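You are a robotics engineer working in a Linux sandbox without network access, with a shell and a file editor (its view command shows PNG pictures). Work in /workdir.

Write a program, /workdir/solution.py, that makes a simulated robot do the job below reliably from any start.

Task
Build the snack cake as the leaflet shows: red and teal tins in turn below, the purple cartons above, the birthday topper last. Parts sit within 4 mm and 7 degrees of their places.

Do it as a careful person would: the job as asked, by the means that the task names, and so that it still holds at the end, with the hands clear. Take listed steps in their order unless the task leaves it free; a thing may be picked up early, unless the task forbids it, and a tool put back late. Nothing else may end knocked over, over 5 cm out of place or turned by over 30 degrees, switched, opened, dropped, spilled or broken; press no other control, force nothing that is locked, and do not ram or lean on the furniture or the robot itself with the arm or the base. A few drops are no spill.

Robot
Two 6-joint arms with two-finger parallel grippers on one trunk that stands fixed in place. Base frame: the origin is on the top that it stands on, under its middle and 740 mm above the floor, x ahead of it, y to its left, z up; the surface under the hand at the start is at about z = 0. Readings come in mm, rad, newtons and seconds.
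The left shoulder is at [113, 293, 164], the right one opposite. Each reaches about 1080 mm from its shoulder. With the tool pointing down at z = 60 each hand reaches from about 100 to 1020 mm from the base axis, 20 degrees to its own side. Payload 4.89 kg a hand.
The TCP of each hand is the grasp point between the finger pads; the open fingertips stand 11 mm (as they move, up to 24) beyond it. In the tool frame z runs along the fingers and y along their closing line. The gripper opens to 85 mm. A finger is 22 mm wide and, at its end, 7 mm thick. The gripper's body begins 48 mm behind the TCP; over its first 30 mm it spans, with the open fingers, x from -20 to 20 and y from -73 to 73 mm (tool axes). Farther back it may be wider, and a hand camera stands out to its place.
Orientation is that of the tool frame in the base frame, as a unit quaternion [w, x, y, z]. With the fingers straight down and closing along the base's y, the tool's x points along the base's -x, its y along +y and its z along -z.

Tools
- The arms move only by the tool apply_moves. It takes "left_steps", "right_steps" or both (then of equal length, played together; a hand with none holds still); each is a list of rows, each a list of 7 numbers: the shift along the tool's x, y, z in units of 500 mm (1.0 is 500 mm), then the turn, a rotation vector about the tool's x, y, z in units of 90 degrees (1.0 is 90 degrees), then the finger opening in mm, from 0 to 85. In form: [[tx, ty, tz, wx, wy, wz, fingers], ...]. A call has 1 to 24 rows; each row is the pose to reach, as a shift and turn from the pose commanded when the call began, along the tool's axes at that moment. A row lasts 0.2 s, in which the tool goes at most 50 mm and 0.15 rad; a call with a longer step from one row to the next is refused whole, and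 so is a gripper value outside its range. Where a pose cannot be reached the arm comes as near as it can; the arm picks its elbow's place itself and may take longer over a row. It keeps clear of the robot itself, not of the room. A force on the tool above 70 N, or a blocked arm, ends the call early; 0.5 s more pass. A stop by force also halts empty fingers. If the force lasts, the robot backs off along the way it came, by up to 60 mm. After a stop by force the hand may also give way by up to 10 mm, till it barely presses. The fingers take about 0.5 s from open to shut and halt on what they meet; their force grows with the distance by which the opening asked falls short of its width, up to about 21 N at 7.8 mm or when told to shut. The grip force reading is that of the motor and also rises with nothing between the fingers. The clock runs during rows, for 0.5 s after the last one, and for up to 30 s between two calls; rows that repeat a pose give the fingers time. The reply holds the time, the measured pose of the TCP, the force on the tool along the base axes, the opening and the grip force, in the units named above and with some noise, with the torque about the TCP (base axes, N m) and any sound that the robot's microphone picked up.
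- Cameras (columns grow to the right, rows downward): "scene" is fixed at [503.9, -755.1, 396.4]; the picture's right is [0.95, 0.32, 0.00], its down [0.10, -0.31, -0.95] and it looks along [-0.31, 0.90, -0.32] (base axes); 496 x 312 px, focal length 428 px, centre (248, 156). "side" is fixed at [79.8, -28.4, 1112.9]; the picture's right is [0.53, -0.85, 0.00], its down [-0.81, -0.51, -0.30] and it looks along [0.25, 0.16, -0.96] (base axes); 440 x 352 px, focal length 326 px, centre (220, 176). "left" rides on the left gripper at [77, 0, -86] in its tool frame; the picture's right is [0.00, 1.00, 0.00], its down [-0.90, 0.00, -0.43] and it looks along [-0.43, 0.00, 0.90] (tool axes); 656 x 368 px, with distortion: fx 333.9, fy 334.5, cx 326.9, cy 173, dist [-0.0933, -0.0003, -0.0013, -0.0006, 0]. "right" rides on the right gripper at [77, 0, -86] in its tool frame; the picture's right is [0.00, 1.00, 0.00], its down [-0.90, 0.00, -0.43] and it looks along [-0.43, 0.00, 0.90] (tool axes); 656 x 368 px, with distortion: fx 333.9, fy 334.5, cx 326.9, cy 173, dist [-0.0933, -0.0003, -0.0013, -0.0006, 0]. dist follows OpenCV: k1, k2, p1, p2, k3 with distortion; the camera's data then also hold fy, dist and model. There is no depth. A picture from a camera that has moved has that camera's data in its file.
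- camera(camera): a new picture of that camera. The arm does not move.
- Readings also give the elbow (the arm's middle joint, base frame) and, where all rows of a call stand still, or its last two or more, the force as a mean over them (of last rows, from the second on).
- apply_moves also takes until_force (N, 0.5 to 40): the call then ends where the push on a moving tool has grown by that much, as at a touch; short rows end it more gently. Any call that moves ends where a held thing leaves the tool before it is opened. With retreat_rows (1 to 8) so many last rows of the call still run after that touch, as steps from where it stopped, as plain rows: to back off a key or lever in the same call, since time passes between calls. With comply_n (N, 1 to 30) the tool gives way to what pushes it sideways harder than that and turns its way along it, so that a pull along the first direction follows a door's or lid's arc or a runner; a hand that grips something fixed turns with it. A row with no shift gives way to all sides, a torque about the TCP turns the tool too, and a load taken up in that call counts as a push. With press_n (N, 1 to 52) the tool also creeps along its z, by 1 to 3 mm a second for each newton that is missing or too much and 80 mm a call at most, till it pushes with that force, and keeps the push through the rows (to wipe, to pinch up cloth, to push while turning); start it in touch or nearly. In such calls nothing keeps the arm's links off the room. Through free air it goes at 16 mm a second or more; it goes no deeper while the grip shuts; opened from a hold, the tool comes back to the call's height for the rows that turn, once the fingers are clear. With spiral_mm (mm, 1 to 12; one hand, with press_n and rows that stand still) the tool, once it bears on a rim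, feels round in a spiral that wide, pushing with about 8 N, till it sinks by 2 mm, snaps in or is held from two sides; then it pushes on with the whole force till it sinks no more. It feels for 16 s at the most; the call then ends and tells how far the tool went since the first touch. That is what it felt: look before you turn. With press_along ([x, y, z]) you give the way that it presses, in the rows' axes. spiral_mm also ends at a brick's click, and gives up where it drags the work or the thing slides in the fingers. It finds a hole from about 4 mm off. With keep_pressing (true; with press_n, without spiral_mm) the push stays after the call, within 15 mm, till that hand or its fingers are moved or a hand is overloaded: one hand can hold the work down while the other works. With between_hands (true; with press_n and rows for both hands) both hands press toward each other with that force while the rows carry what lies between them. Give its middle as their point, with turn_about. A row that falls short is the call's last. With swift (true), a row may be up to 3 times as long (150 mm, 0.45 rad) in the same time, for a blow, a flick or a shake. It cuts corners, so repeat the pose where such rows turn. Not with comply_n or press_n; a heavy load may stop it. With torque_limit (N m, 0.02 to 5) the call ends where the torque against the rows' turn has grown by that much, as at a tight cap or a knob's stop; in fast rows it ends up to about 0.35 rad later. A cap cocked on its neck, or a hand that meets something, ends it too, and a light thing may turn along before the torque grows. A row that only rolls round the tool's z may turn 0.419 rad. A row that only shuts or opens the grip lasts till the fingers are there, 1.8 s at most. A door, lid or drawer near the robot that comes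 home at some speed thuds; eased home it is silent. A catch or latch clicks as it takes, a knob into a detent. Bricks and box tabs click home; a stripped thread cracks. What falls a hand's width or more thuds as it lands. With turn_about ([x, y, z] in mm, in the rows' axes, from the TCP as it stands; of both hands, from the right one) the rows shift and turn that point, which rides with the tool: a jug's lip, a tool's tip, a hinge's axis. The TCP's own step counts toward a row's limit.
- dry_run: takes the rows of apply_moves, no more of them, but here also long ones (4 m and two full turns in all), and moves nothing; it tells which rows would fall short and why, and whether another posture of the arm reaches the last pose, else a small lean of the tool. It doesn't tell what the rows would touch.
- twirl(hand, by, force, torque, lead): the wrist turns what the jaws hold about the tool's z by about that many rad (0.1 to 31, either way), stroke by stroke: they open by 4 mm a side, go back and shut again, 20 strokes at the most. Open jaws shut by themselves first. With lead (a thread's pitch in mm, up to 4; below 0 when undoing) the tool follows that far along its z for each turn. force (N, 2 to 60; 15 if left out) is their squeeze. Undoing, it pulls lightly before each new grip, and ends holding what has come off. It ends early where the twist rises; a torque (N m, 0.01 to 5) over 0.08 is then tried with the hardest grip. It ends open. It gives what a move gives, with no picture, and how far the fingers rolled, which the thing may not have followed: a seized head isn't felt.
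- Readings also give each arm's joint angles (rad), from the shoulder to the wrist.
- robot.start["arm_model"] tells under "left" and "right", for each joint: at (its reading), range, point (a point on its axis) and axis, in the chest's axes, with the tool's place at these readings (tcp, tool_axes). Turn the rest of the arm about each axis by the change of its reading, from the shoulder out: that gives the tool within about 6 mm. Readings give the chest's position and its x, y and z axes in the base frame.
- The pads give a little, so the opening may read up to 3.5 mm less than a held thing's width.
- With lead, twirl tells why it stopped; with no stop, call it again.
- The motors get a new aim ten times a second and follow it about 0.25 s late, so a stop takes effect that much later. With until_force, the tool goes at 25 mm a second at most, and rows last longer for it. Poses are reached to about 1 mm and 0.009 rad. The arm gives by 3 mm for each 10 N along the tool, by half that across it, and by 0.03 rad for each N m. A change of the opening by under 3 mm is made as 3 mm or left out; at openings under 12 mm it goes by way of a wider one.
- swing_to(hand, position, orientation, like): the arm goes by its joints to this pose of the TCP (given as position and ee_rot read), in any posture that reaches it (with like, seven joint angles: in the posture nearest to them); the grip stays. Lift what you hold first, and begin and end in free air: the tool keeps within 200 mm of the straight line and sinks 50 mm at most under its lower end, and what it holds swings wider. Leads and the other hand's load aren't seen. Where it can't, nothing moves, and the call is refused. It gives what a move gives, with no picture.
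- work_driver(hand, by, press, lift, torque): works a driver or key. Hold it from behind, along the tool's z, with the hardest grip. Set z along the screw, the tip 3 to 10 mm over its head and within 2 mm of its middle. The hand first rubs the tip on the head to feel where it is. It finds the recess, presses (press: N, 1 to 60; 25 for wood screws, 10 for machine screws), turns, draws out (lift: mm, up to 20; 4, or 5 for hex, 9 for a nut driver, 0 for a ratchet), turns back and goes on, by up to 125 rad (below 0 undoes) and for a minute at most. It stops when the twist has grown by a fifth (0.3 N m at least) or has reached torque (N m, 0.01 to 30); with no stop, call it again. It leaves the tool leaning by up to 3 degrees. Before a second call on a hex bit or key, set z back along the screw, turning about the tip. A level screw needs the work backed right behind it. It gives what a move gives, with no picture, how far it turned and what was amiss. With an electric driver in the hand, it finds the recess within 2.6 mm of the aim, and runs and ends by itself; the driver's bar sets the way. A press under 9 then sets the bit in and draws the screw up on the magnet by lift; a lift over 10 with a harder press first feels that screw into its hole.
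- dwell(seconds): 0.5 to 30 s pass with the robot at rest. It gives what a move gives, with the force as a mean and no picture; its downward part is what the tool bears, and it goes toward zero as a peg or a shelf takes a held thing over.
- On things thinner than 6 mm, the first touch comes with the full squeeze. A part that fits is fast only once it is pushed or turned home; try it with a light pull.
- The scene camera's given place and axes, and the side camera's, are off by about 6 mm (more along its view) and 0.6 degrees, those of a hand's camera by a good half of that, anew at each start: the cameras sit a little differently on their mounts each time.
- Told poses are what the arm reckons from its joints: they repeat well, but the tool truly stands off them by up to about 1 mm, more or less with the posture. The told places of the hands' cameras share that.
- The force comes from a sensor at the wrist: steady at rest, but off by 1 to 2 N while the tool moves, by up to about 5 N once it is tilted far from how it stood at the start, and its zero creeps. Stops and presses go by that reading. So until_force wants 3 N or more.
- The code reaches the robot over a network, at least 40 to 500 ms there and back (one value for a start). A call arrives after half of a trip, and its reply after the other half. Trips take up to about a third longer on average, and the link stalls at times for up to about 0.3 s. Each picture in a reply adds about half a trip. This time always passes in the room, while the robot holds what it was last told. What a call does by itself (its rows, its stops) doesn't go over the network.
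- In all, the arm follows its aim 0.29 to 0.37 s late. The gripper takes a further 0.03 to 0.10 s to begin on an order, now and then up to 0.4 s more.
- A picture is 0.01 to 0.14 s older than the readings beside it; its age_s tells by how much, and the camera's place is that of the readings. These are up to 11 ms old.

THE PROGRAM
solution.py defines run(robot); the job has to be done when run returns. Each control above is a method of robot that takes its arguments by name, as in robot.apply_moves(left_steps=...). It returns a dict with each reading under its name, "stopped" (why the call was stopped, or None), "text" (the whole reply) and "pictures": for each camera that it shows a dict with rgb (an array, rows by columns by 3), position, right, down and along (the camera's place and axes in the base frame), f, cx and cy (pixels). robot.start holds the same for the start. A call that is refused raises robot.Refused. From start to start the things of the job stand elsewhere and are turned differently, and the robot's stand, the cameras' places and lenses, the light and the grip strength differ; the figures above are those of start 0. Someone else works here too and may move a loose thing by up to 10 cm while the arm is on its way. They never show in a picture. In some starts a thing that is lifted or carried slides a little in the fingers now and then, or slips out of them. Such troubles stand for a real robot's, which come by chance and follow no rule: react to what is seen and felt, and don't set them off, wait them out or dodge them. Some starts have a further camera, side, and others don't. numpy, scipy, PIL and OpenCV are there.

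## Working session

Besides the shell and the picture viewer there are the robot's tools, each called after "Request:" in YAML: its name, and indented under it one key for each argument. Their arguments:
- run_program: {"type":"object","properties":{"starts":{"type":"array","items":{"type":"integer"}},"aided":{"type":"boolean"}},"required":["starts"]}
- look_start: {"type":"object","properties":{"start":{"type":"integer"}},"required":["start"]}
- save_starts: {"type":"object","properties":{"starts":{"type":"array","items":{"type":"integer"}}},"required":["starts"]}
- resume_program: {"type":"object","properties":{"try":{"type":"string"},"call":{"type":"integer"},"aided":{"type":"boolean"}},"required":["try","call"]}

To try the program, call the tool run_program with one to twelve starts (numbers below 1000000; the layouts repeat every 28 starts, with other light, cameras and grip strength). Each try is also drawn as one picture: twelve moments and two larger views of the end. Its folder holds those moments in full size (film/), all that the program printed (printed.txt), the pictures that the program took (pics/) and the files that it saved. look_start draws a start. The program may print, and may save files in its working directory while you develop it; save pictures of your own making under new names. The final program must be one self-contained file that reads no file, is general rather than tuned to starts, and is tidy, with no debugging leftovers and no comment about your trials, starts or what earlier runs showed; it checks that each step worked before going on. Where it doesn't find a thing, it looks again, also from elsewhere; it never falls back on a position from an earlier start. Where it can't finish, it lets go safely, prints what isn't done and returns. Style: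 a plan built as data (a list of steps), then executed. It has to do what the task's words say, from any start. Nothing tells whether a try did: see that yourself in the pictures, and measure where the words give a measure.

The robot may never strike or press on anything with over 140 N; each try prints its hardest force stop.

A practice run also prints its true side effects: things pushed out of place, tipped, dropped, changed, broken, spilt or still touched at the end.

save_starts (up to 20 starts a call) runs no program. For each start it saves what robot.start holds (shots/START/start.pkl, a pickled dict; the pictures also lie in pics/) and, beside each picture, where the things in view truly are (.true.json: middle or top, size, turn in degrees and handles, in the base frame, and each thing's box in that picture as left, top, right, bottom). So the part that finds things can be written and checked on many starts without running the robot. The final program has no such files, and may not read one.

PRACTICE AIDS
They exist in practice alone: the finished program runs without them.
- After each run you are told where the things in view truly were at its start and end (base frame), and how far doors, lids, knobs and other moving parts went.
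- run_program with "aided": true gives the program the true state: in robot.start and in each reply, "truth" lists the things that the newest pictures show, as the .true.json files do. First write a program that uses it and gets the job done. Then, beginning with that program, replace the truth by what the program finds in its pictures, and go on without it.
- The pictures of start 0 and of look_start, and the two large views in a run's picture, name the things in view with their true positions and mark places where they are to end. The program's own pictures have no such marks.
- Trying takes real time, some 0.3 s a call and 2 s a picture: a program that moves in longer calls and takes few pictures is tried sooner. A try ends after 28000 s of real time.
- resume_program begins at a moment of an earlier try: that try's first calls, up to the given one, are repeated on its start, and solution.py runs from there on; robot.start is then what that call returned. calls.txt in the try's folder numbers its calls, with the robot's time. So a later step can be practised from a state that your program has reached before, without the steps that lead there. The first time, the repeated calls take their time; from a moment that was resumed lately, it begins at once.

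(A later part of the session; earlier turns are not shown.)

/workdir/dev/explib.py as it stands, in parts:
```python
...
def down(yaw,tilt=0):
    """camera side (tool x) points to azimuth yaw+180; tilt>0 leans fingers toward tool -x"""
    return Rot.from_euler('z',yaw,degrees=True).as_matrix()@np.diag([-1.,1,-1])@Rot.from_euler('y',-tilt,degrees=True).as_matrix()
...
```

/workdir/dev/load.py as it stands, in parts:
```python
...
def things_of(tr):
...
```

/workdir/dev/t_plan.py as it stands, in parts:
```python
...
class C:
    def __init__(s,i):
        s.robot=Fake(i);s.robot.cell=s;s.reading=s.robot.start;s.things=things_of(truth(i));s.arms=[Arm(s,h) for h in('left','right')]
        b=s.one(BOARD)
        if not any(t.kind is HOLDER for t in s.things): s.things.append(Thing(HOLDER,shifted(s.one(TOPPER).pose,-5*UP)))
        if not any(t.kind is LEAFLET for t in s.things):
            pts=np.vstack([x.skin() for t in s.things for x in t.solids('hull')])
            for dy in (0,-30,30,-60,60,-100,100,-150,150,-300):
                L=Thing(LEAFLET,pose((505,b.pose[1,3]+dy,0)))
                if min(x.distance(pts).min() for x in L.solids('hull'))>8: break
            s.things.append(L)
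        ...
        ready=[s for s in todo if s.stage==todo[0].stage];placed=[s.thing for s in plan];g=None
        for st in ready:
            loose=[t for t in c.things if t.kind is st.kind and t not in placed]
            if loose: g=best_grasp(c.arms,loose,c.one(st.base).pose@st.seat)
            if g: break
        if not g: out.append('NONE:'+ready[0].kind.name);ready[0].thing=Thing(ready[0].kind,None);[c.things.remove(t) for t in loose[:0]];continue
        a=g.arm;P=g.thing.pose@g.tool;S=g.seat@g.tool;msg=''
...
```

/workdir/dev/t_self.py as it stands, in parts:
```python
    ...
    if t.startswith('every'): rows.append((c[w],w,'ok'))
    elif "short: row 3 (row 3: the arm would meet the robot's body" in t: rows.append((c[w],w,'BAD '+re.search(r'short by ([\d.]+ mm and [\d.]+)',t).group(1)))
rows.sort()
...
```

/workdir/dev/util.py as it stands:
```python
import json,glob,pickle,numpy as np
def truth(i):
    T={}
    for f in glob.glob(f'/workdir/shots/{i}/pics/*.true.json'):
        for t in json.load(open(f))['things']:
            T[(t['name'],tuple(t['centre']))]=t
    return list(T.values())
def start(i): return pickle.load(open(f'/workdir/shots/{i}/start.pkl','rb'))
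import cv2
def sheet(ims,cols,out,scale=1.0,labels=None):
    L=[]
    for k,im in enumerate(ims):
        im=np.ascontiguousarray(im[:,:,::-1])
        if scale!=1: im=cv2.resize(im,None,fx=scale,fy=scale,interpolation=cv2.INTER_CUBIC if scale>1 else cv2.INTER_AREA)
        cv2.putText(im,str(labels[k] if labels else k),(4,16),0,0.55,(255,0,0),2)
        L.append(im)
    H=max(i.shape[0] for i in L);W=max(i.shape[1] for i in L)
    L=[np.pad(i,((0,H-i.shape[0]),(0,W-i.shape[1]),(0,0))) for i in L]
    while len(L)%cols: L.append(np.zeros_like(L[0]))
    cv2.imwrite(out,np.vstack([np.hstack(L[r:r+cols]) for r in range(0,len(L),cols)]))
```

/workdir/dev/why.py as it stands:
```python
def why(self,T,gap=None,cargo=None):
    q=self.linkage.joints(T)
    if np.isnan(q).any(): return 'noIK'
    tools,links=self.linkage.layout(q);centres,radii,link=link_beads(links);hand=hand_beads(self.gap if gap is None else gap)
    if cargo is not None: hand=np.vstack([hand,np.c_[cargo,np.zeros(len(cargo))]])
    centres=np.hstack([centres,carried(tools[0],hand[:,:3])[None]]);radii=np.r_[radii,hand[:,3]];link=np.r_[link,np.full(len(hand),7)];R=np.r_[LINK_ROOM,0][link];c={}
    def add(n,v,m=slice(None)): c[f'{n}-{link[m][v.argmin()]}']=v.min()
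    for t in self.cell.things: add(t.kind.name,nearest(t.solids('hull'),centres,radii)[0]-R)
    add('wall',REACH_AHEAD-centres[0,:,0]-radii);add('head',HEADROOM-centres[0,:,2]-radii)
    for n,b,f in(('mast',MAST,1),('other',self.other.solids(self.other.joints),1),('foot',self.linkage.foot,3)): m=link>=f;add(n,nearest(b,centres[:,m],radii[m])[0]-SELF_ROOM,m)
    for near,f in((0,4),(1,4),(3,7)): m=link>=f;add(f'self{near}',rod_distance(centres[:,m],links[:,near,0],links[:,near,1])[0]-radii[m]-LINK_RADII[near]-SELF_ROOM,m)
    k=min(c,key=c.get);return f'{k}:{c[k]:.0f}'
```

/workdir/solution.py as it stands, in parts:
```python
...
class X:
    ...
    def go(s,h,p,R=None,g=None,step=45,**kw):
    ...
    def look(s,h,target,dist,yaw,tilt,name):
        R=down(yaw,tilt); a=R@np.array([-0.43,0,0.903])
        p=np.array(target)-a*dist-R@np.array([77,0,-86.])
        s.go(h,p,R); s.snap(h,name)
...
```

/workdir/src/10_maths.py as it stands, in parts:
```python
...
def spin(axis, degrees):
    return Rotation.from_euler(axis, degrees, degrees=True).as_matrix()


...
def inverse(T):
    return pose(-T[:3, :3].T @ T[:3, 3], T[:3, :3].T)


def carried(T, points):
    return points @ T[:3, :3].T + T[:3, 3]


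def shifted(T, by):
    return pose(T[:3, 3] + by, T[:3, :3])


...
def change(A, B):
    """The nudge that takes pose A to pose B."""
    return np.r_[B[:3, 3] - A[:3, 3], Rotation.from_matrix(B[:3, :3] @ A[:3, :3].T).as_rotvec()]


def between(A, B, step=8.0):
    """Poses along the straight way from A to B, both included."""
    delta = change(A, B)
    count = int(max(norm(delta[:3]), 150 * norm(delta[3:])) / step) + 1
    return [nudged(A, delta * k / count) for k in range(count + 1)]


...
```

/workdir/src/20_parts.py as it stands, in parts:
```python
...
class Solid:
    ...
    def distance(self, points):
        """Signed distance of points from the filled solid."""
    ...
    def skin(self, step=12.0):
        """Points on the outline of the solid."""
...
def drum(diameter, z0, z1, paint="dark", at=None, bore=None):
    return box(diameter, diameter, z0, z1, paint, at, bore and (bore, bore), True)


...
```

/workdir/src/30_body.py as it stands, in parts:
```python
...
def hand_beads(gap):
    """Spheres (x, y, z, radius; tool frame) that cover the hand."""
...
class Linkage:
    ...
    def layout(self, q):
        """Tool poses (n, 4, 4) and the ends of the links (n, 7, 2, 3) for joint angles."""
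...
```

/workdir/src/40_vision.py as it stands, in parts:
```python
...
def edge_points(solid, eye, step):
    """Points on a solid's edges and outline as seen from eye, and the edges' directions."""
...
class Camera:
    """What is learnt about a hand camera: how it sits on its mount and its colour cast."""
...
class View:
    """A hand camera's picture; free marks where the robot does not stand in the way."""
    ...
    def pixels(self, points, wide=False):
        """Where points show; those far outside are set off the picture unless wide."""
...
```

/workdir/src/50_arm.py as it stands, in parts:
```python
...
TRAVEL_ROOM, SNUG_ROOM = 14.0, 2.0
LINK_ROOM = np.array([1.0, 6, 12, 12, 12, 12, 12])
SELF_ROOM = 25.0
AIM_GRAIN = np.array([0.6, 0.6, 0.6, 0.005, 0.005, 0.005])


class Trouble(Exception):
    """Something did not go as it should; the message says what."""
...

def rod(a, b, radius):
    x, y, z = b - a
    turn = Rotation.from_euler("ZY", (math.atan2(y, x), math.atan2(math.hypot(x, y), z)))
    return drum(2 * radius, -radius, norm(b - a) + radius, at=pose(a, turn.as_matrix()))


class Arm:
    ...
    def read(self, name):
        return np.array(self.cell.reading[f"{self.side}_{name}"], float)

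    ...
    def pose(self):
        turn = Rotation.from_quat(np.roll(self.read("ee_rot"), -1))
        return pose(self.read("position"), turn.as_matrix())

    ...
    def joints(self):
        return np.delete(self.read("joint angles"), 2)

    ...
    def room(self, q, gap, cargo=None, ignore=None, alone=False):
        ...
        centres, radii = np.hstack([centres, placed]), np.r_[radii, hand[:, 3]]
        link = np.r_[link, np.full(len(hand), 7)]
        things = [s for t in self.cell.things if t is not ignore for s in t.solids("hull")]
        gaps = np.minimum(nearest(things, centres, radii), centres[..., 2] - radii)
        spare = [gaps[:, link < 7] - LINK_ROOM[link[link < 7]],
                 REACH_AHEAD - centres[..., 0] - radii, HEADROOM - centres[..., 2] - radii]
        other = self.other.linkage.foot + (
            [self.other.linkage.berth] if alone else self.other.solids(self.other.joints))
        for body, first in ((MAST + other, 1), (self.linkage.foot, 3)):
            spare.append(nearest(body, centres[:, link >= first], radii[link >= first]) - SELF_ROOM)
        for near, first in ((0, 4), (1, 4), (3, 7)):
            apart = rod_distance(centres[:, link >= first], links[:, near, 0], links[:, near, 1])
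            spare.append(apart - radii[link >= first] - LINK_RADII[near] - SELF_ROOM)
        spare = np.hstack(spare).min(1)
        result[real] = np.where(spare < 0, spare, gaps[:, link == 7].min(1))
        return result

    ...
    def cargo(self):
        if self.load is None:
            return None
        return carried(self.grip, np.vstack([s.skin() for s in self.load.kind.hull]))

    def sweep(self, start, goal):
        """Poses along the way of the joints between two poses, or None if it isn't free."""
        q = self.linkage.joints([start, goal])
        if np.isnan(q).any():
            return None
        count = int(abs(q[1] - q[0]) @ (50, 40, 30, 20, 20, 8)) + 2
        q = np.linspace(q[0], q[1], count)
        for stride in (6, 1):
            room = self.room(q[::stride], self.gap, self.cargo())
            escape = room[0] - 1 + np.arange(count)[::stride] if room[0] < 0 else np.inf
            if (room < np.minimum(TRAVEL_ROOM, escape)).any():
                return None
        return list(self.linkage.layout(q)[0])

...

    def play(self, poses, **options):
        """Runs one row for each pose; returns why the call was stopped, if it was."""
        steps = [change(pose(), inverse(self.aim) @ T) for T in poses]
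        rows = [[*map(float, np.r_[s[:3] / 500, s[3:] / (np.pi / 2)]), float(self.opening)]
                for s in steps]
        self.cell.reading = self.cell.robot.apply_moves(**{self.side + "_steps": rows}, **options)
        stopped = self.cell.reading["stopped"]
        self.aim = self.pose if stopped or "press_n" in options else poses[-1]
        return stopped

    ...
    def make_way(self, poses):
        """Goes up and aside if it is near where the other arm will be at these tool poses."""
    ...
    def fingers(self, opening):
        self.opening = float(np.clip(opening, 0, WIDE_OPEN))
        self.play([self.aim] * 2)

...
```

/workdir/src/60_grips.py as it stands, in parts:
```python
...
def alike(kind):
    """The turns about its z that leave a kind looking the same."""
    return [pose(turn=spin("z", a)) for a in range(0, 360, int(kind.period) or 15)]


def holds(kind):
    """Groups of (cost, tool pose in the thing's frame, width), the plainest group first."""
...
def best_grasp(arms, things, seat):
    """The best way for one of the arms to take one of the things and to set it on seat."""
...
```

```bash
cd /workdir; python - <<'E'
s=open('src/50_arm.py').read()
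a=s.index('    def sweep(');b=s.index('    def play(')
s=s[:a]+'''    def advance(self, start, goal):
        """The postures on the joints' straight way from start to goal, as far as it is free."""
        q = np.linspace(start, goal, int(abs(goal - start) @ JOINT_WEIGHTS) + 2)
        room = self.room(q, self.gap, self.cargo())
        escape = room[0] - 1 + np.arange(len(q)) if room[0] < 0 else np.inf
        blocked = room < np.minimum(TRAVEL_ROOM, escape)
        blocked |= np.isnan(self.linkage.joints(self.linkage.layout(q)[0])).any(1)
        return q[:blocked.argmax()] if blocked.any() else q

    def joins(self, start, goal):
        way = self.advance(start, goal)
        return len(way) > 0 and np.allclose(way[-1], goal)

    def detour(self, starts, goals):
        """Postures that lead from one of starts to one of goals, by two growing random trees."""
        rng, trees = np.random.default_rng(0), ([[q] for q in starts], [[q] for q in goals])

        def grow(tree, target):
            path = min(tree, key=lambda p: abs(p[-1] - target) @ JOINT_WEIGHTS)
            way = self.advance(path[-1], target)
            if len(way) > 1:
                tree.append(path + [way[-1] if np.allclose(way[-1], target) else way[len(way) // 2]])
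                return tree[-1]
            return path

        for k in range(300):
            target = starts[-1] + rng.random(6) * (goals[-1] - starts[-1]) + rng.normal(0, 0.4, 6)
            one = grow(trees[k % 2], target)
            two = grow(trees[1 - k % 2], one[-1])
            if np.allclose(one[-1], two[-1]):
                path = (one + two[-2::-1])[::-1 if k % 2 else 1]
                for index in range(len(path) - 2, 0, -1):
                    if self.joins(path[index - 1], path[index + 1]):
                        del path[index]
                return path
        raise Trouble(f"the {self.side} arm has no free way")

    def exits(self, start):
        """Postures straight above a pose, lowest first, from which the hand can travel."""
        column = np.array([shifted(start, rise * UP) for rise in range(0, 330, 10)])
        q = self.linkage.joints(column)
        bare, laden = self.room(q, self.gap), self.room(q, self.gap, self.cargo())
        passable = np.cumprod((bare >= min(SNUG_ROOM, bare[0] - 1)) & (bare > -99)) > 0
        free = q[passable & (laden >= TRAVEL_ROOM)]
        return free if len(free) else q[:1][passable[:1]]

    def route(self, goal):
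        """Legs from here to goal: straight up, across by the joints, and straight down."""
        starts, goals = self.exits(self.aim), self.exits(goal)
        if not (len(starts) and len(goals)):
            raise Trouble(f"the {self.side} arm can't reach")
        heights = [self.linkage.layout(q)[0][:, 2, 3] for q in (starts, goals)]
        for height in (0, max(heights[0][0], heights[1][0]), 220, 270, 320, 360):
            path = [q[abs(z - height).argmin()] for q, z in zip((starts, goals), heights)]
            if self.joins(*path):
                break
        else:
            path = self.detour(starts[::3], goals[::3])
        legs = [list(self.linkage.layout(self.advance(a, b))[0]) for a, b in zip(path, path[1:])]
        return [between(self.aim, legs[0][0]), *legs, between(legs[-1][-1], goal)]

'''+s[b:]
s=s.replace('''SELF_ROOM = 25.0
''','''SELF_ROOM = 25.0
JOINT_WEIGHTS = np.array([50, 40, 30, 20, 20, 8])
''')
s=s.replace('''((MAST + other, 1), (self''','''((self.cell.fixtures + other, 1), (self''')
s=s.replace('''        legs = [list(self.linkage.layout(self.advance(a, b))[0]) for a, b in zip(path, path[1:])]
''','''        legs = [list(self.linkage.layout(stretch(a, b))[0]) for a, b in zip(path, path[1:])]
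''')
s=s.replace('''        q = np.linspace(start, goal, int(abs(goal - start) @ JOINT_WEIGHTS) + 2)
''','''        q = stretch(start, goal)
''')
s=s.replace('''def rod(a''','''def stretch(start, goal):
    """Close-set postures on the joints' straight way from start to goal."""
    return np.linspace(start, goal, int(abs(goal - start) @ JOINT_WEIGHTS) + 2)


def rod(a''')
open('src/50_arm.py','w').write(s)
s=open('dev/t_plan.py').read()
s=s.replace("s.things=things_of(truth(i));","s.things=things_of(truth(i));s.fixtures=MAST+[drum(80,-40,40,at=pose(p['position'])) for n,p in s.reading['pictures'].items() if n in('scene','side')];")
s=s.replace('''        for st in ready:
            loose=[t for t in c.things if t.kind is st.kind and t not in placed]
            if loose: g=best_grasp(c.arms,loose,c.one(st.base).pose@st.seat)
            if g: break
''','''        near=min(c.arms,key=lambda a:norm(a.linkage.shoulder-c.one(BOARD).pose[:3,3]));sh=near.linkage.shoulder
        for st in sorted(ready,key=lambda st:-norm((c.one(st.base).pose@st.seat)[:3,3]-sh)):
            loose=[t for t in c.things if t.kind is st.kind and t not in placed]
            loose.sort(key=lambda t:-np.sign(sh[1])*math.atan2(t.pose[1,3]-sh[1],t.pose[0,3]-sh[0]))
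            for t in loose:
                g=best_grasp(c.arms,[t],c.one(st.base).pose@st.seat)
                if g: break
            if g: break
        if not g and loose and os.environ.get('V'):
            for grp in list(holds(st.kind))[:3]:
                co,tool,w=grp[0]
                for a in c.arms: print('  ',a.side,loose[0].pose[:2,3],[why(a,loose[0].pose@u@tool,w+14) for u in alike(st.kind)],[why(a,c.one(st.base).pose@st.seat@u@tool,w+14) for u in alike(st.kind)])
''')
open('dev/t_plan.py','w').write(s)
E
cd dev; sed -i "s/('mast',MAST,1)/('mast',self.cell.fixtures,1)/" why.py
export V=1; (python t_plan.py 0 1 2 3 4 5 6 7 8 9 10 11 12 13 > /tmp/p1.txt 2>&1 &  python t_plan.py 14 15 16 17 18 19 20 21 22 23 24 25 26 27 > /tmp/p2.txt 2>&1; wait); echo; cat /tmp/p1.txt /tmp/p2.txt | cut -c1-230
```

```text
0 pilL0/3 teaL0/3 redL30/14 redL0/3 teaL0/3 teaL0/5 redL0/4 midR0/3 carL0/3 carR30/12 carR0/5 carR45/21 topR0/6 topL30/5 9s 817
1 pilL0/2 redL15/11 teaL0/3 teaL0/3 redL0/3 redL0/3 teaL0/4 midR0/3 carR0/4 carL45/20 carR0/4 carR30/15 topR0/6 topL30/7 9s 801
2 pilL0/3 redL0/2 teaL0/3 teaL30/11 redL0/3 redL0/4 teaL0/4 midR0/3 carR0/4 carL0/4 carL0/3 carR0/3 topR15/10 topL30/5 9s 797
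3 pilL0/3 teaL0/3 redL0/3 redL15/10 teaL0/2 teaL0/3 redL0/4 midL0/3 carL0/3 carL0/3 carL0/4 carR0/6 topR0/6 topL30/5 9s 809
4 pilL0/3 redL0/2 teaL0/3 teaL0/3 redL0/3 redL0/3 teaL0/4 midL0/3 carR0/3 carL0/3 carR15/8 carR45/22 topR0/7 topL30/6 10s 801
5 pilL0/3 teaL0/3 redL15/8 redL0/3 teaL0/3 teaL0/3 redR0/5 midR0/3 carR0/3 carR30/13 carL0/4 carR60/25 topR0/6 topL30/5 19s 869
6 pilL0/3 redL0/3 teaL0/3 teaL0/3 redL15/10 redL0/3 teaL0/4 midL0/3 carL15/9 carL0/3 carL0/4 carL30/14 topL0/6 topL30/5 7s 714
7 pilL0/3 redL0/2 teaL0/3 teaL0/3 redL15/7 redR0/3 teaL0/4 midR0/3 carR0/4 carR30/12 carR0/3 carR0/6 topR0/6 topL30/6 10s 769
8 pilL0/2 redL0/3 teaL0/3 teaL0/3 redL0/3 redL30/12 teaL0/4 midR0/3 carR0/4 carR0/3 carR0/3 carR0/4 topR0/6 topL30/5 10s 750
red tin left the left arm has no free way [322.29 477.02 165.09] [152.5  660.93  78.95] ['mast-1:15', 'mast-1:15', 'mast-1:15', 'pillar-0:1', 'pillar-0:1', 'pillar-0:1'] [474.   28.9 319.4] mast-1:15
   left [83.  9.] ['mast-7:-49', 'mast-7:-49'] ['mast-2:-70', 'mast-2:-70']
   right [83.  9.] ['mast-7:-49', 'mast-7:-49'] ['other-7:-97', 'other-7:-97']
   left [83.  9.] ['mast-7:-53', 'mast-7:-39'] ['middle tier-7:-8', 'self0-7:-64']
   right [83.  9.] ['mast-7:-53', 'mast-7:-39'] ['other-7:-77', 'noIK']
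   left [83.  9.] ['mast-7:-53', 'mast-7:-34'] ['middle tier-7:-1', 'self0-7:-71']
   right [83.  9.] ['mast-7:-53', 'mast-7:-34'] ['other-7:-77', 'noIK']
   left [83.  9.] ['mast-7:-49', 'mast-7:-49'] ['mast-2:-70', 'mast-2:-70']
   right [83.  9.] ['mast-7:-49', 'mast-7:-49'] ['other-7:-97', 'other-7:-97']
   left [83.  9.] ['mast-7:-53', 'mast-7:-39'] ['middle tier-7:-8', 'self0-7:-64']
   right [83.  9.] ['mast-7:-53', 'mast-7:-39'] ['other-7:-77', 'noIK']
   left [83.  9.] ['mast-7:-53', 'mast-7:-34'] ['middle tier-7:-1', 'self0-7:-71']
   right [83.  9.] ['mast-7:-53', 'mast-7:-34'] ['other-7:-77', 'noIK']
   left [491.   0.] ['leaflet-7:-4', 'leaflet-7:-5', 'leaflet-7:-4', 'leaflet-7:-5'] ['mast-2:-26', 'mast-2:-26', 'mast-2:-26', 'mast-2:-26']
   right [491.   0.] ['leaflet-7:-4', 'leaflet-7:-5', 'leaflet-7:-4', 'leaflet-7:-5'] ['noIK', 'noIK', 'noIK', 'noIK']
   left [491.   0.] ['leaflet-7:-21', 'leaflet-7:-19', 'leaflet-7:-3', 'leaflet-7:-3'] ['middle tier-7:9', 'middle tier-7:9', 'self0-7:-10', 'noIK']
   right [491.   0.] ['leaflet-7:-21', 'leaflet-7:-19', 'leaflet-7:-3', 'leaflet-7:-3'] ['other-7:-99', 'noIK', 'noIK', 'other-7:-99']
   left [491.   0.] ['leaflet-6:-49', 'leaflet-6:-57', 'leaflet-7:-3', 'leaflet-7:-3'] ['middle tier-7:10', 'middle tier-7:10', 'self0-7:-20', 'noIK']
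   right [491.   0.] ['leaflet-6:-49', 'leaflet-6:-57', 'leaflet-7:-3', 'leaflet-7:-3'] ['other-7:-86', 'noIK', 'noIK', 'other-7:-99']
9 pilL15/7 teaL0/3 redL15/8!lE redL0/3 teaL0/3 teaL15/11 redL30/13 midL15/7 carL0/4 carL0/4 NONE:carton NONE:carton NONE:top tier topL15/7 11s 534
10 pilL0/7 teaL0/3 redL15/8 redL0/3 teaL0/3 teaL0/4 redL0/4 midL0/3 carR0/5 carL15/11 carR15/10 carR45/24 topR0/8 topL30/7 16s 880
11 pilL45/17 teaL0/3 redL0/3 redL15/8 teaL0/3 teaL0/3 redL15/9 midL0/3 carL0/3 carL0/4 carL0/4 carL0/4 topL30/15 topL30/5 7s 778
   left [ 516. -344.] ['other-6:-78', 'other-6:-78'] ['middle tier-7:-9', 'middle tier-7:-9']
   right [ 516. -344.] ['leaflet-7:-10', 'leaflet-7:-10'] ['other-6:-82', 'other-6:-82']
   left [ 516. -344.] ['other-6:-50', 'noIK'] ['middle tier-7:-8', 'middle tier-7:-8']
   right [ 516. -344.] ['leaflet-7:-16', 'leaflet-7:-11'] ['other-7:-77', 'other-6:-97']
   left [ 516. -344.] ['leaflet-6:-29', 'noIK'] ['middle tier-7:-1', 'middle tier-7:-1']
   right [ 516. -344.] ['leaflet-5:-29', 'leaflet-7:-11'] ['other-7:-46', 'other-7:-97']
12 pilL0/3 redL0/2 teaL0/2 teaL0/3 redL0/3 redL0/5 teaL0/4 midR0/3 carR0/3 carR0/3 carL0/3 NONE:carton topR30/15 topL30/6 12s 700
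   left [523. 200.] ['leaflet-7:-30', 'leaflet-7:-8', 'leaflet-7:-11', 'leaflet-7:-22'] ['middle tier-7:12', 'middle tier-7:12', 'middle tier-7:12', 'middle tier-7:12']
   right [523. 200.] ['noIK', 'leaflet-7:-8', 'leaflet-7:-11', 'leaflet-7:-22'] ['noIK', 'noIK', 'noIK', 'noIK']
   left [523. 200.] ['leaflet-7:-10', 'leaflet-6:-39', 'leaflet-6:-54', 'leaflet-7:-10'] ['middle tier-7:9', 'middle tier-7:9', 'mast-2:-14', 'middle tier-7:9']
   right [523. 200.] ['leaflet-7:-10', 'leaflet-6:-39', 'leaflet-5:-55', 'leaflet-7:-10'] ['noIK', 'noIK', 'noIK', 'other-7:-86']
   left [523. 200.] ['leaflet-7:-11', 'leaflet-6:-58', 'leaflet-6:-63', 'carton-4:-40'] ['middle tier-7:10', 'middle tier-7:10', 'noIK', 'middle tier-7:10']
   right [523. 200.] ['noIK', 'leaflet-6:-58', 'noIK', 'leaflet-7:-9'] ['noIK', 'noIK', 'noIK', 'other-7:-74']
13 pilL0/3 redL0/3 teaL0/4 teaL0/3 redL0/3 redL0/3 teaL15/9 midL0/3 carL45/18 carL45/20 carL0/3 carL0/4 NONE:top tier topL15/9 7s 701
teal tin left the left arm has no free way [319.02  60.37 164.95] [157.67 296.51  88.61] ['mast-1:15', 'mast-1:15', 'mast-1:15', 'self0-7:5', 'self0-7:3', 'mast-1:15'] [ 535.43 -265.59  330.  ] mast-1:15
14 pilL0/3 redL0/3 teaL15/8 teaL15/12!lE redL15/7 redL0/3 teaL0/4 midL0/3 carR0/4 carL0/3 carR0/4 carR0/4 topR0/6 topL30/5 14s 792
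15 pilL0/2 teaL15/7 redL0/3 redL0/3 teaL0/3 teaL0/3 redL0/4 midR0/3 carR0/3 carR0/4 carR0/4 carR0/3 topR15/11 topL30/5 9s 790
16 pilL0/3 redL0/2 teaL0/3 teaL0/3 redL0/3 redL0/4 teaL0/4 midR0/3 carR0/4 carR0/3 carR30/14 carR0/3 topR0/6 topL30/5 10s 768
17 pilL0/3 teaL0/3 redL0/3 redL0/3 teaL45/17 teaL0/3 redL0/4 midR0/3 carR0/4 carR0/4 carR0/4 carR45/21 topR0/6 topL30/6 10s 841
18 pilL15/7 redL0/3 teaL0/3 teaL0/3 redL15/8 redL0/4 teaL15/9 midL0/3 carL0/4 carL0/4 carL0/4 carL45/20 topL0/6 topL45/10 7s 737
19 pilL0/2 teaL0/2 redL0/3 redL0/3 teaL15/7 teaR0/3 redL0/4 midR0/3 carR0/6 carR0/3 carR0/4 carR0/3 topR0/5 topL30/5 9s 767
20 pilL0/2 redL0/3 teaL0/2 teaL0/3 redL0/3 redR0/3 teaL0/4 midR0/3 carR0/3 carR0/2 carR0/3 carR0/3 topR0/6 topL30/5 10s 743
21 pilL15/7 teaL0/2 redL0/4 redL0/3 teaR0/4 teaL0/3 redL0/4 midR0/3 carL0/3 carL0/4 carR0/5 carR0/4 topR15/11 topL30/5 10s 867
22 pilL0/3 teaL0/3 redL0/3 redL30/12 teaL0/3 teaL0/3 redL0/4 midL0/3 carR0/4 carR0/4 carR0/4 carR0/4 topR0/6 topL30/5 10s 771
23 pilL15/7 redL0/2 teaL0/3 teaL0/3 redL0/2 redL0/4 teaL0/4 midR0/3 carR0/3 carR15/8 carR0/4 carR0/3 topR0/6 topL30/5 10s 728
24 pilL0/3 redL0/2 teaL0/2 teaL0/3 redL15/9 redL0/3 teaL0/4 midR0/3 carR0/3 carR0/4 carR0/4 carR45/21 topR0/6 topR45/13 11s 770
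25 pilL0/3 teaL0/2 redL0/4 redL0/3 teaL0/3 teaL0/3 redL0/4 midR0/3 carL0/3 carR0/3 carR0/6 carR45/17 topR0/6 topL30/5 10s 801
   left [125.  29.] ['other-5:-40', 'other-5:-40'] ['other-5:-97', 'other-5:-97']
   right [125.  29.] ['mast-7:-7', 'mast-7:-5'] ['middle tier-7:-9', 'middle tier-7:-9']
   left [125.  29.] ['other-5:-97', 'mast-6:-49'] ['other-7:-77', 'other-6:-97']
   right [125.  29.] ['carton-6:5', 'mast-6:-49'] ['middle tier-7:-8', 'middle tier-7:-8']
   left [125.  29.] ['other-5:-75', 'mast-6:-83'] ['other-7:-46', 'other-7:-97']
   right [125.  29.] ['carton-6:-15', 'mast-6:-83'] ['middle tier-7:-1', 'middle tier-7:-1']
26 pilL0/3 redL0/2 teaL0/2 teaL0/3 redL0/3 redL0/4 teaL0/4 midR0/3 carR45/19 carR0/4 carR0/6 NONE:carton topR0/6 topL30/6 12s 675
27 pilL0/3 teaL0/3 redL0/4 redL0/3 teaL0/3 teaL0/5 redL0/4 midR0/3 carR0/3 carR0/4 carR30/12 carR0/9 topR0/6 topL30/6 10s 744
```

```bash
cd /workdir/dev; python - <<'E'
from load import *
ims=[]
for i,c in ((0,'scene'),(1,'scene'),(4,'scene'),(26,'scene'),(9,'side'),(26,'side'),(12,'scene'),(14,'scene')):
    p=start(i)['pictures'][c];z=4
    def P(X): d=X-p['position'];return (np.c_[d@p['right'],d@p['down']]/(d@p['along'])[:,None]*p['f']+(p['cx'],p['cy']))*z
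    im=cv2.resize(p['rgb'],None,fx=z,fy=z,interpolation=cv2.INTER_CUBIC)
    for s in MAST:
        for q in P(s.skin(8)): cv2.circle(im,q.astype(int),1,(0,255,0),-1)
    m=P(np.array([[20.,0,80]]))[0].astype(int);im=np.pad(im,((300,300),(300,300),(0,0)));ims.append(im[m[1]+75:m[1]+525,m[0]+75:m[0]+525])
sheet(ims,4,'a.png')
E
```

```text
(no output)
```

View /workdir/dev/a.png

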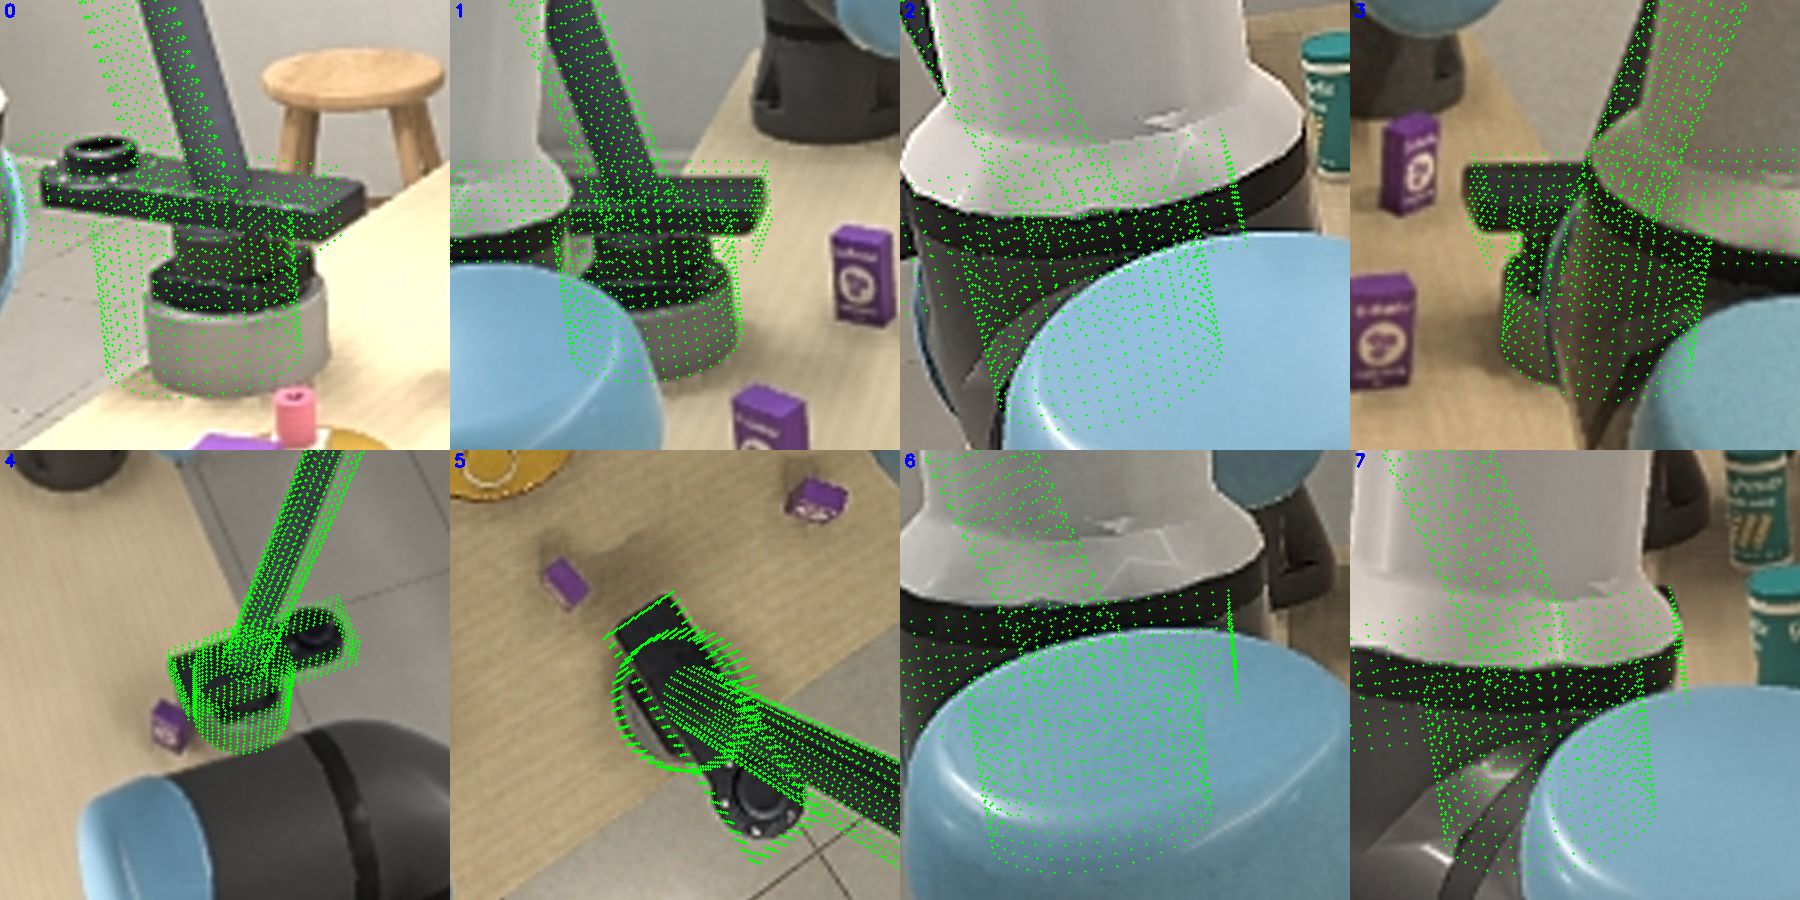

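```bash
cd /workdir; cat > build.sh <<'E'
#!/bin/bash
# usage: build.sh [extra dev file]; joins src/*.py (and the extra file) into solution.py
cd /workdir
python - "$@" <<'P'
import glob,sys
parts=[open(f).read().strip('\n') for f in sorted(glob.glob('src/[0-9]*.py'))+sys.argv[1:]]
open('solution.py','w').write('\n\n\n'.join(parts)+'\n')
P
python -m py_compile solution.py && wc -l solution.py
E
chmod +x build.sh
cat > dev/x_mast.py <<'E'
import pickle
class Cell0:
    def __init__(s,robot):
        s.robot=robot;s.reading=robot.start;s.things=[];s.fixtures=MAST;s.arms=[Arm(s,h) for h in('left','right')]
def run(robot):
    c=Cell0(robot);a=c.arms[0];t=[t for t in robot.start['truth'] if 'carton' in t['name'] and t['centre'][0]<100][0];print(t)
    C=pose((*t['centre'][:2],0),spin('z',t['yaw']));out=[]
    a.go(pose((300,60,300),TOOL_DOWN))
    for k,yaw in enumerate((0,60,-60)):
        a.go(pose((260,40,220),spin('z',180+yaw if yaw<=0 else yaw-180)@TOOL_DOWN) if yaw else pose((230,20,160),TOOL_DOWN@spin('y',60)));a.look()
        if k==0: break
    for turn,w in((0,20),(90,36),(180,20),(270,36)):
        a.fingers(w+14)
        for tilt in(30,45,60,75,90,-30,-45,-60,-75):
            for back in(0,8,16,24):
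                T=C@pose((0,0,46),spin('z',turn)@TOOL_DOWN@spin('y',tilt))@pose((0,0,-5-back))
                q=a.linkage.joints(T)
                if np.isnan(q).any() or T[0,2]>0: continue
                P=[shifted(T,np.array([80,0,120])),shifted(T,np.array([30,0,30])),T]
                rows=[[*map(float,np.r_[s[:3]/500,s[3:]/(np.pi/2)]),w+14.] for s in(change(pose(),inverse(a.aim)@X) for X in P)]
                try: tx=robot.dry_run(left_steps=rows)['text']
                except robot.Refused as e: tx='refused '+str(e)
                out.append((turn,w,tilt,back,T,tx))
    pickle.dump((out,a.views[0].rgb),open('dry.pkl','wb'))
E
./build.sh dev/x_mast.py
```

```text
935 solution.py
```

Request:
run_program:
  starts: [9]
  aided: true

```text
start 9: the program crashed; ended at 12 s after 2 calls; force stops 0; side effects: none; picture: runs/007_start9/film.png
truly, at the start (base frame, mm): round cake board middle [264.0, 442.0, 19.0], turned 91.0 degrees; square pillar middle [357.0, 604.0, 52.0], turned -32.0 degrees; red wafer roll tin middle [424.0, 518.0, 45.0], turned 108.0 degrees; teal wafer roll tin middle [278.0, 677.0, 45.0], turned 83.0 degrees; red wafer roll tin middle [262.0, 771.0, 45.0], turned -76.0 degrees; teal wafer roll tin middle [521.0, 795.0, 45.0], turned -18.0 degrees; red wafer roll tin middle [153.0, 660.0, 45.0], turned 163.0 degrees; teal wafer roll tin middle [492.0, 707.0, 45.0], turned 98.0 degrees; middle tier middle [432.0, 243.0, 42.0], turned -95.0 degrees; plum drop carton middle [83.0, 9.0, 31.0], turned 127.0 degrees; plum drop carton middle [418.0, 432.0, 31.0], turned 143.0 degrees; plum drop carton middle [318.0, 256.0, 31.0], turned 161.0 degrees; top tier middle [491.0, 0.0, 22.0], turned -44.0 degrees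; birthday topper middle [438.0, 604.0, 57.0], turned -61.0 degrees
truly, at the end (base frame, mm): round cake board middle [264.0, 442.0, 19.0], turned 91.0 degrees; square pillar middle [357.0, 604.0, 52.0], turned -32.0 degrees; red wafer roll tin middle [424.0, 518.0, 45.0], turned 108.0 degrees; teal wafer roll tin middle [278.0, 677.0, 45.0], turned 83.0 degrees; red wafer roll tin middle [262.0, 771.0, 45.0], turned -76.0 degrees; teal wafer roll tin middle [521.0, 795.0, 45.0], turned -18.0 degrees; red wafer roll tin middle [153.0, 660.0, 45.0], turned 163.0 degrees; teal wafer roll tin middle [492.0, 707.0, 45.0], turned 98.0 degrees; middle tier middle [432.0, 243.0, 42.0], turned -95.0 degrees; plum drop carton middle [83.0, 9.0, 31.0], turned 127.0 degrees; plum drop carton middle [418.0, 432.0, 31.0], turned 143.0 degrees; plum drop carton middle [318.0, 256.0, 31.0], turned 161.0 degrees; top tier middle [491.0, 0.0, 22.0], turned -44.0 degrees; birthday topper middle [438.0, 604.0, 57.0], turned -61.0 degrees
{'name': 'plum drop carton', 'centre': [83.0, 9.0, 31.0], 'size': [36.0, 20.0, 62.0], 'yaw': 127.0, 'tilt': 0, 'foot_top_z': [0.0, 62.0]}
Traceback (most recent call last):
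  File "solution.py", line 921, in run
    a.go(pose((260,40,220),spin('z',180+yaw if yaw<=0 else yaw-180)@TOOL_DOWN) if yaw else pose((230,20,160),TOOL_DOWN@spin('y',60)));a.look()
    ~~~~^^^^^^^^^^^^^^^^^^^^^^^^^^^^^^^^^^^^^^^^^^^^^^^^^^^^^^^^^^^^^^^^^^^^^^^^^^^^^^^^^^^^^^^^^^^^^^^^^^^^^^^^^^^^^^^^^^^^^^^^^^^^^
  File "solution.py", line 764, in go
    self.follow(self.route(goal))
                ~~~~~~~~~~^^^^^^
  File "solution.py", line 722, in route
    raise Trouble(f"the {self.side} arm can't reach")
<run_path>.Trouble: the left arm can't reach
```

```bash
cd /workdir; python - <<'E'
s=open('dev/x_mast.py').read()
a=s.index("    for k,yaw in");b=s.index("    for turn,w")
s=s[:a]+"    a.go(pose((270,30,200),TOOL_DOWN@spin('y',45)));a.look()\n"+s[b:]
open('dev/x_mast.py','w').write(s)
E
./build.sh dev/x_mast.py; cd dev; python - <<'E'
from t_plan import *
c=C(9);a=c.arms[0]
for T in (pose((270,30,200),TOOL_DOWN@spin('y',45)),pose((270,30,200),TOOL_DOWN@spin('y',30)),pose((270,30,200),spin('z',-60)@TOOL_DOWN@spin('y',30))): print(why(a,T),T[:3,2],(T@CAMERA)[:3,2:].T)
E
```

```text
933 solution.py
other-6:-143 [-0.71  0.   -0.71] [[ -0.33   0.    -0.94]
 [277.28  30.   315.89]]
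other-6:-101 [-0.5   0.   -0.87] [[ -0.08   0.    -1.  ]
 [247.04  30.   313.83]]
other-4:-78 [-0.25  0.43 -0.87] [[ -0.04   0.07  -1.  ]
 [258.52  49.88 313.83]]
```

```bash
cd /workdir; sed -i "s/    a.go(pose((300,60,300),TOOL_DOWN))/    a.other.make_way([pose((200,0,100),TOOL_DOWN)]);a.go(pose((300,60,300),TOOL_DOWN))/" dev/x_mast.py; ./build.sh dev/x_mast.py
```

```text
933 solution.py
```

Request:
run_program:
  starts: [9]
  aided: true

```text
start 9: the program ran to its end; ended at 44 s after 69 calls; force stops 0; side effects: none; picture: runs/008_start9/film.png
truly, at the start (base frame, mm): round cake board middle [264.0, 442.0, 19.0], turned 91.0 degrees; square pillar middle [357.0, 604.0, 52.0], turned -32.0 degrees; red wafer roll tin middle [424.0, 518.0, 45.0], turned 108.0 degrees; teal wafer roll tin middle [278.0, 677.0, 45.0], turned 83.0 degrees; red wafer roll tin middle [262.0, 771.0, 45.0], turned -76.0 degrees; teal wafer roll tin middle [521.0, 795.0, 45.0], turned -18.0 degrees; red wafer roll tin middle [153.0, 660.0, 45.0], turned 163.0 degrees; teal wafer roll tin middle [492.0, 707.0, 45.0], turned 98.0 degrees; middle tier middle [432.0, 243.0, 42.0], turned -95.0 degrees; plum drop carton middle [83.0, 9.0, 31.0], turned 127.0 degrees; plum drop carton middle [418.0, 432.0, 31.0], turned 143.0 degrees; plum drop carton middle [318.0, 256.0, 31.0], turned 161.0 degrees; top tier middle [491.0, 0.0, 22.0], turned -44.0 degrees; birthday topper middle [438.0, 604.0, 57.0], turned -61.0 degrees
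truly, at the end (base frame, mm): round cake board middle [264.0, 442.0, 19.0], turned 91.0 degrees; square pillar middle [357.0, 604.0, 52.0], turned -32.0 degrees; red wafer roll tin middle [424.0, 518.0, 45.0], turned 108.0 degrees; teal wafer roll tin middle [278.0, 677.0, 45.0], turned 83.0 degrees; red wafer roll tin middle [262.0, 771.0, 45.0], turned -76.0 degrees; teal wafer roll tin middle [521.0, 795.0, 45.0], turned -18.0 degrees; red wafer roll tin middle [153.0, 660.0, 45.0], turned 163.0 degrees; teal wafer roll tin middle [492.0, 707.0, 45.0], turned 98.0 degrees; middle tier middle [432.0, 243.0, 42.0], turned -95.0 degrees; plum drop carton middle [83.0, 9.0, 31.0], turned 127.0 degrees; plum drop carton middle [418.0, 432.0, 31.0], turned 143.0 degrees; plum drop carton middle [148.0, 241.0, 31.0], turned 89.0 degrees; plum drop carton middle [318.0, 256.0, 31.0], turned 161.0 degrees; top tier middle [491.0, 0.0, 22.0], turned -44.0 degrees; birthday topper middle [438.0, 604.0, 57.0], turned -61.0 degrees; folded blue t-shirt middle [347.0, -792.0, 31.0], turned -89.0 degrees
{'name': 'plum drop carton', 'centre': [83.0, 9.0, 31.0], 'size': [36.0, 20.0, 62.0], 'yaw': 127.0, 'tilt': 0, 'foot_top_z': [0.0, 62.0]}
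```

```bash
cd /workdir/dev; python - <<'E'
from t_plan import *
import re
c=C(9);a=c.arms[0];c.arms[1].make_way([pose((200,0,100),TOOL_DOWN)])
out,rgb=pickle.load(open('../runs/008_start9/dry.pkl','rb'))
for turn,w,tilt,back,T,tx in out:
    if back in (8,24) and not tx.startswith('every') and 'row 3' not in tx: continue
    hb=hand_beads(w+14);P=carried(T,hb[:,:3])
    d=[round((s.distance(P)-hb[:,3]).min()) for s in MAST]
    m=re.findall(r'short by ([\d.]+ mm and [\d.]+)',tx)
    print(turn,tilt,back,d,why(a,T,w+14),'OK' if tx.startswith('every') else (tx[tx.find('short:')+6:][:14],'body' in tx,m[-1:]))
print(out[0][-1])
sheet([rgb],1,'a.png',1.6)
E
```

```text
0 -30 0 [-3, -12, 33] mast-7:-37 (' row 1, 2, 3 (', False, ['7.0 mm and 0.122'])
0 -30 16 [2, -14, 36] mast-7:-39 (' row 1, 2, 3 (', False, ['6.0 mm and 0.122'])
90 -30 0 [2, 3, 54] mast-7:-23 OK
90 -30 8 [6, 4, 56] mast-7:-21 OK
90 -30 16 [10, 1, 56] mast-7:-24 OK
90 -30 24 [14, 2, 56] mast-7:-23 OK
90 -45 0 [0, 7, 59] mast-7:-25 OK
90 -45 8 [6, 5, 58] mast-7:-20 OK
90 -45 16 [11, 5, 59] mast-7:-20 OK
90 -45 24 [17, 4, 60] mast-7:-21 OK
90 -60 0 [0, 10, 57] mast-7:-25 OK
90 -60 8 [7, 8, 58] mast-7:-18 OK
90 -60 16 [14, 9, 60] mast-7:-16 OK
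90 -60 24 [20, 9, 62] mast-7:-16 OK
90 -75 0 [1, 11, 53] mast-7:-24 OK
90 -75 8 [9, 12, 57] mast-7:-16 OK
90 -75 16 [16, 11, 61] mast-7:-14 OK
90 -75 24 [24, 12, 66] mast-7:-13 OK
180 30 0 [-3, -12, 33] mast-7:-37 OK
180 30 8 [-1, -16, 34] mast-7:-41 OK
180 30 16 [2, -14, 36] mast-7:-39 OK
180 30 24 [4, -10, 39] mast-7:-35 OK
180 45 0 [-4, -9, 41] mast-7:-34 OK
180 45 8 [0, -10, 43] mast-7:-35 OK
180 45 16 [3, -6, 46] mast-7:-31 OK
180 45 24 [7, -3, 50] mast-7:-28 OK
180 60 0 [-3, -3, 48] mast-7:-28 OK
180 60 8 [1, -5, 51] mast-7:-30 OK
180 60 16 [5, -1, 53] mast-7:-26 OK
180 60 24 [10, 2, 54] mast-7:-23 OK
180 75 0 [-3, 3, 51] mast-7:-28 OK
180 75 8 [2, 4, 52] mast-7:-23 OK
180 75 16 [7, 6, 54] mast-7:-19 OK
180 75 24 [13, 7, 57] mast-7:-18 OK
180 90 0 [-1, 10, 49] mast-7:-26 OK
180 90 8 [4, 12, 52] mast-7:-21 OK
180 90 16 [9, 13, 56] mast-7:-16 OK
180 90 24 [15, 13, 60] mast-7:-12 OK
270 30 0 [2, 3, 44] mast-7:-23 OK
270 30 8 [6, 4, 48] mast-7:-21 OK
270 30 16 [10, 1, 53] mast-7:-24 OK
270 30 24 [14, 2, 56] mast-7:-23 OK
270 45 0 [0, 7, 59] mast-7:-25 OK
270 45 8 [6, 5, 58] mast-7:-20 OK
270 45 16 [11, 5, 59] mast-7:-20 OK
270 45 24 [17, 4, 60] mast-7:-21 OK
270 60 0 [0, 10, 57] mast-7:-25 OK
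270 60 8 [7, 8, 58] mast-7:-18 OK
270 60 16 [14, 9, 60] mast-7:-16 OK
270 60 24 [20, 9, 62] mast-7:-16 OK
270 75 0 [1, 11, 53] mast-7:-24 OK
270 75 8 [9, 12, 57] mast-7:-16 OK
270 75 16 [16, 11, 61] mast-7:-14 OK
270 75 24 [24, 12, 66] mast-7:-13 OK
270 90 0 [3, 13, 51] mast-7:-22 OK
270 90 8 [11, 13, 57] mast-7:-14 OK
270 90 16 [19, 13, 63] mast-7:-12 OK
270 90 24 [27, 13, 69] mast-7:-12 OK
left hand would fall short: row 1, 2, 3 (row 1: joint 6 at its end (1 is at the shoulder); short by 7.0 mm and 0.122 rad; no clear posture reaches the last pose from here; it does with the tool turned by [0.14, -0.175, -0.122] rad about the base axes)
```

View /workdir/dev/a.png

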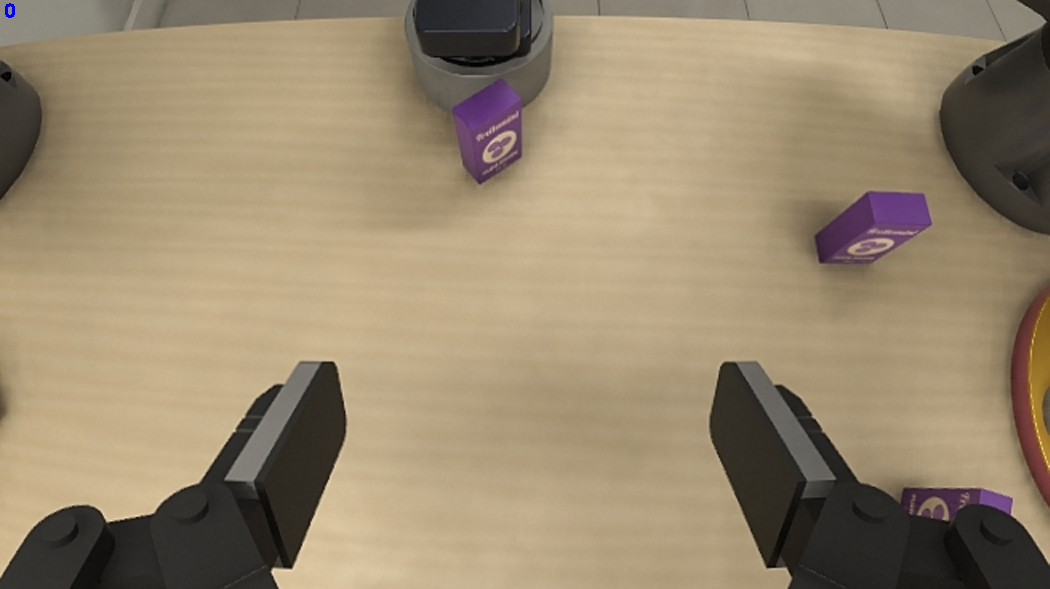

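```bash
cd /workdir/dev; ls ../runs/008_start9/pics; python - <<'E'
from load import *
import json
f=sorted(glob.glob('../runs/008_start9/pics/*left.json'))[-1];p=json.load(open(f));print(list(p))
p['rgb']=cv2.imread(f[:-4]+'png')[:,:,::-1].copy()
p={k:(np.array(v) if isinstance(v,list) else v) for k,v in p.items()}
v=View(p,Camera(),85,np.zeros((0,4)));z=8
im=cv2.resize(v.rgb,None,fx=z,fy=z,interpolation=cv2.INTER_CUBIC);im=(255*(im/255)**.6).astype(np.uint8)
for s,c in((drum(100,0,40),(0,255,0)),(box(180,46,74,96,at=pose((-25,0,0))),(255,0,0)),(box(36,20,0,62,at=pose((83,9,0),spin('z',127))),(255,255,0))):
    for q in v.pixels(edge_points(s,v.eye,2)[0]): cv2.circle(im,((q+.5)*z).astype(int),2,c,-1)
sheet([im[:1000,1900:2900]],1,'a.png',.8)
E
```

```text
000_left.json
000_left.png
000_right.json
000_right.png
000_scene.json
000_scene.png
000_side.json
000_side.png
007_left.json
007_left.png
['position', 'right', 'down', 'along', 'f', 'cx', 'cy', 'fy', 'dist', 'model', 'age_s']
```

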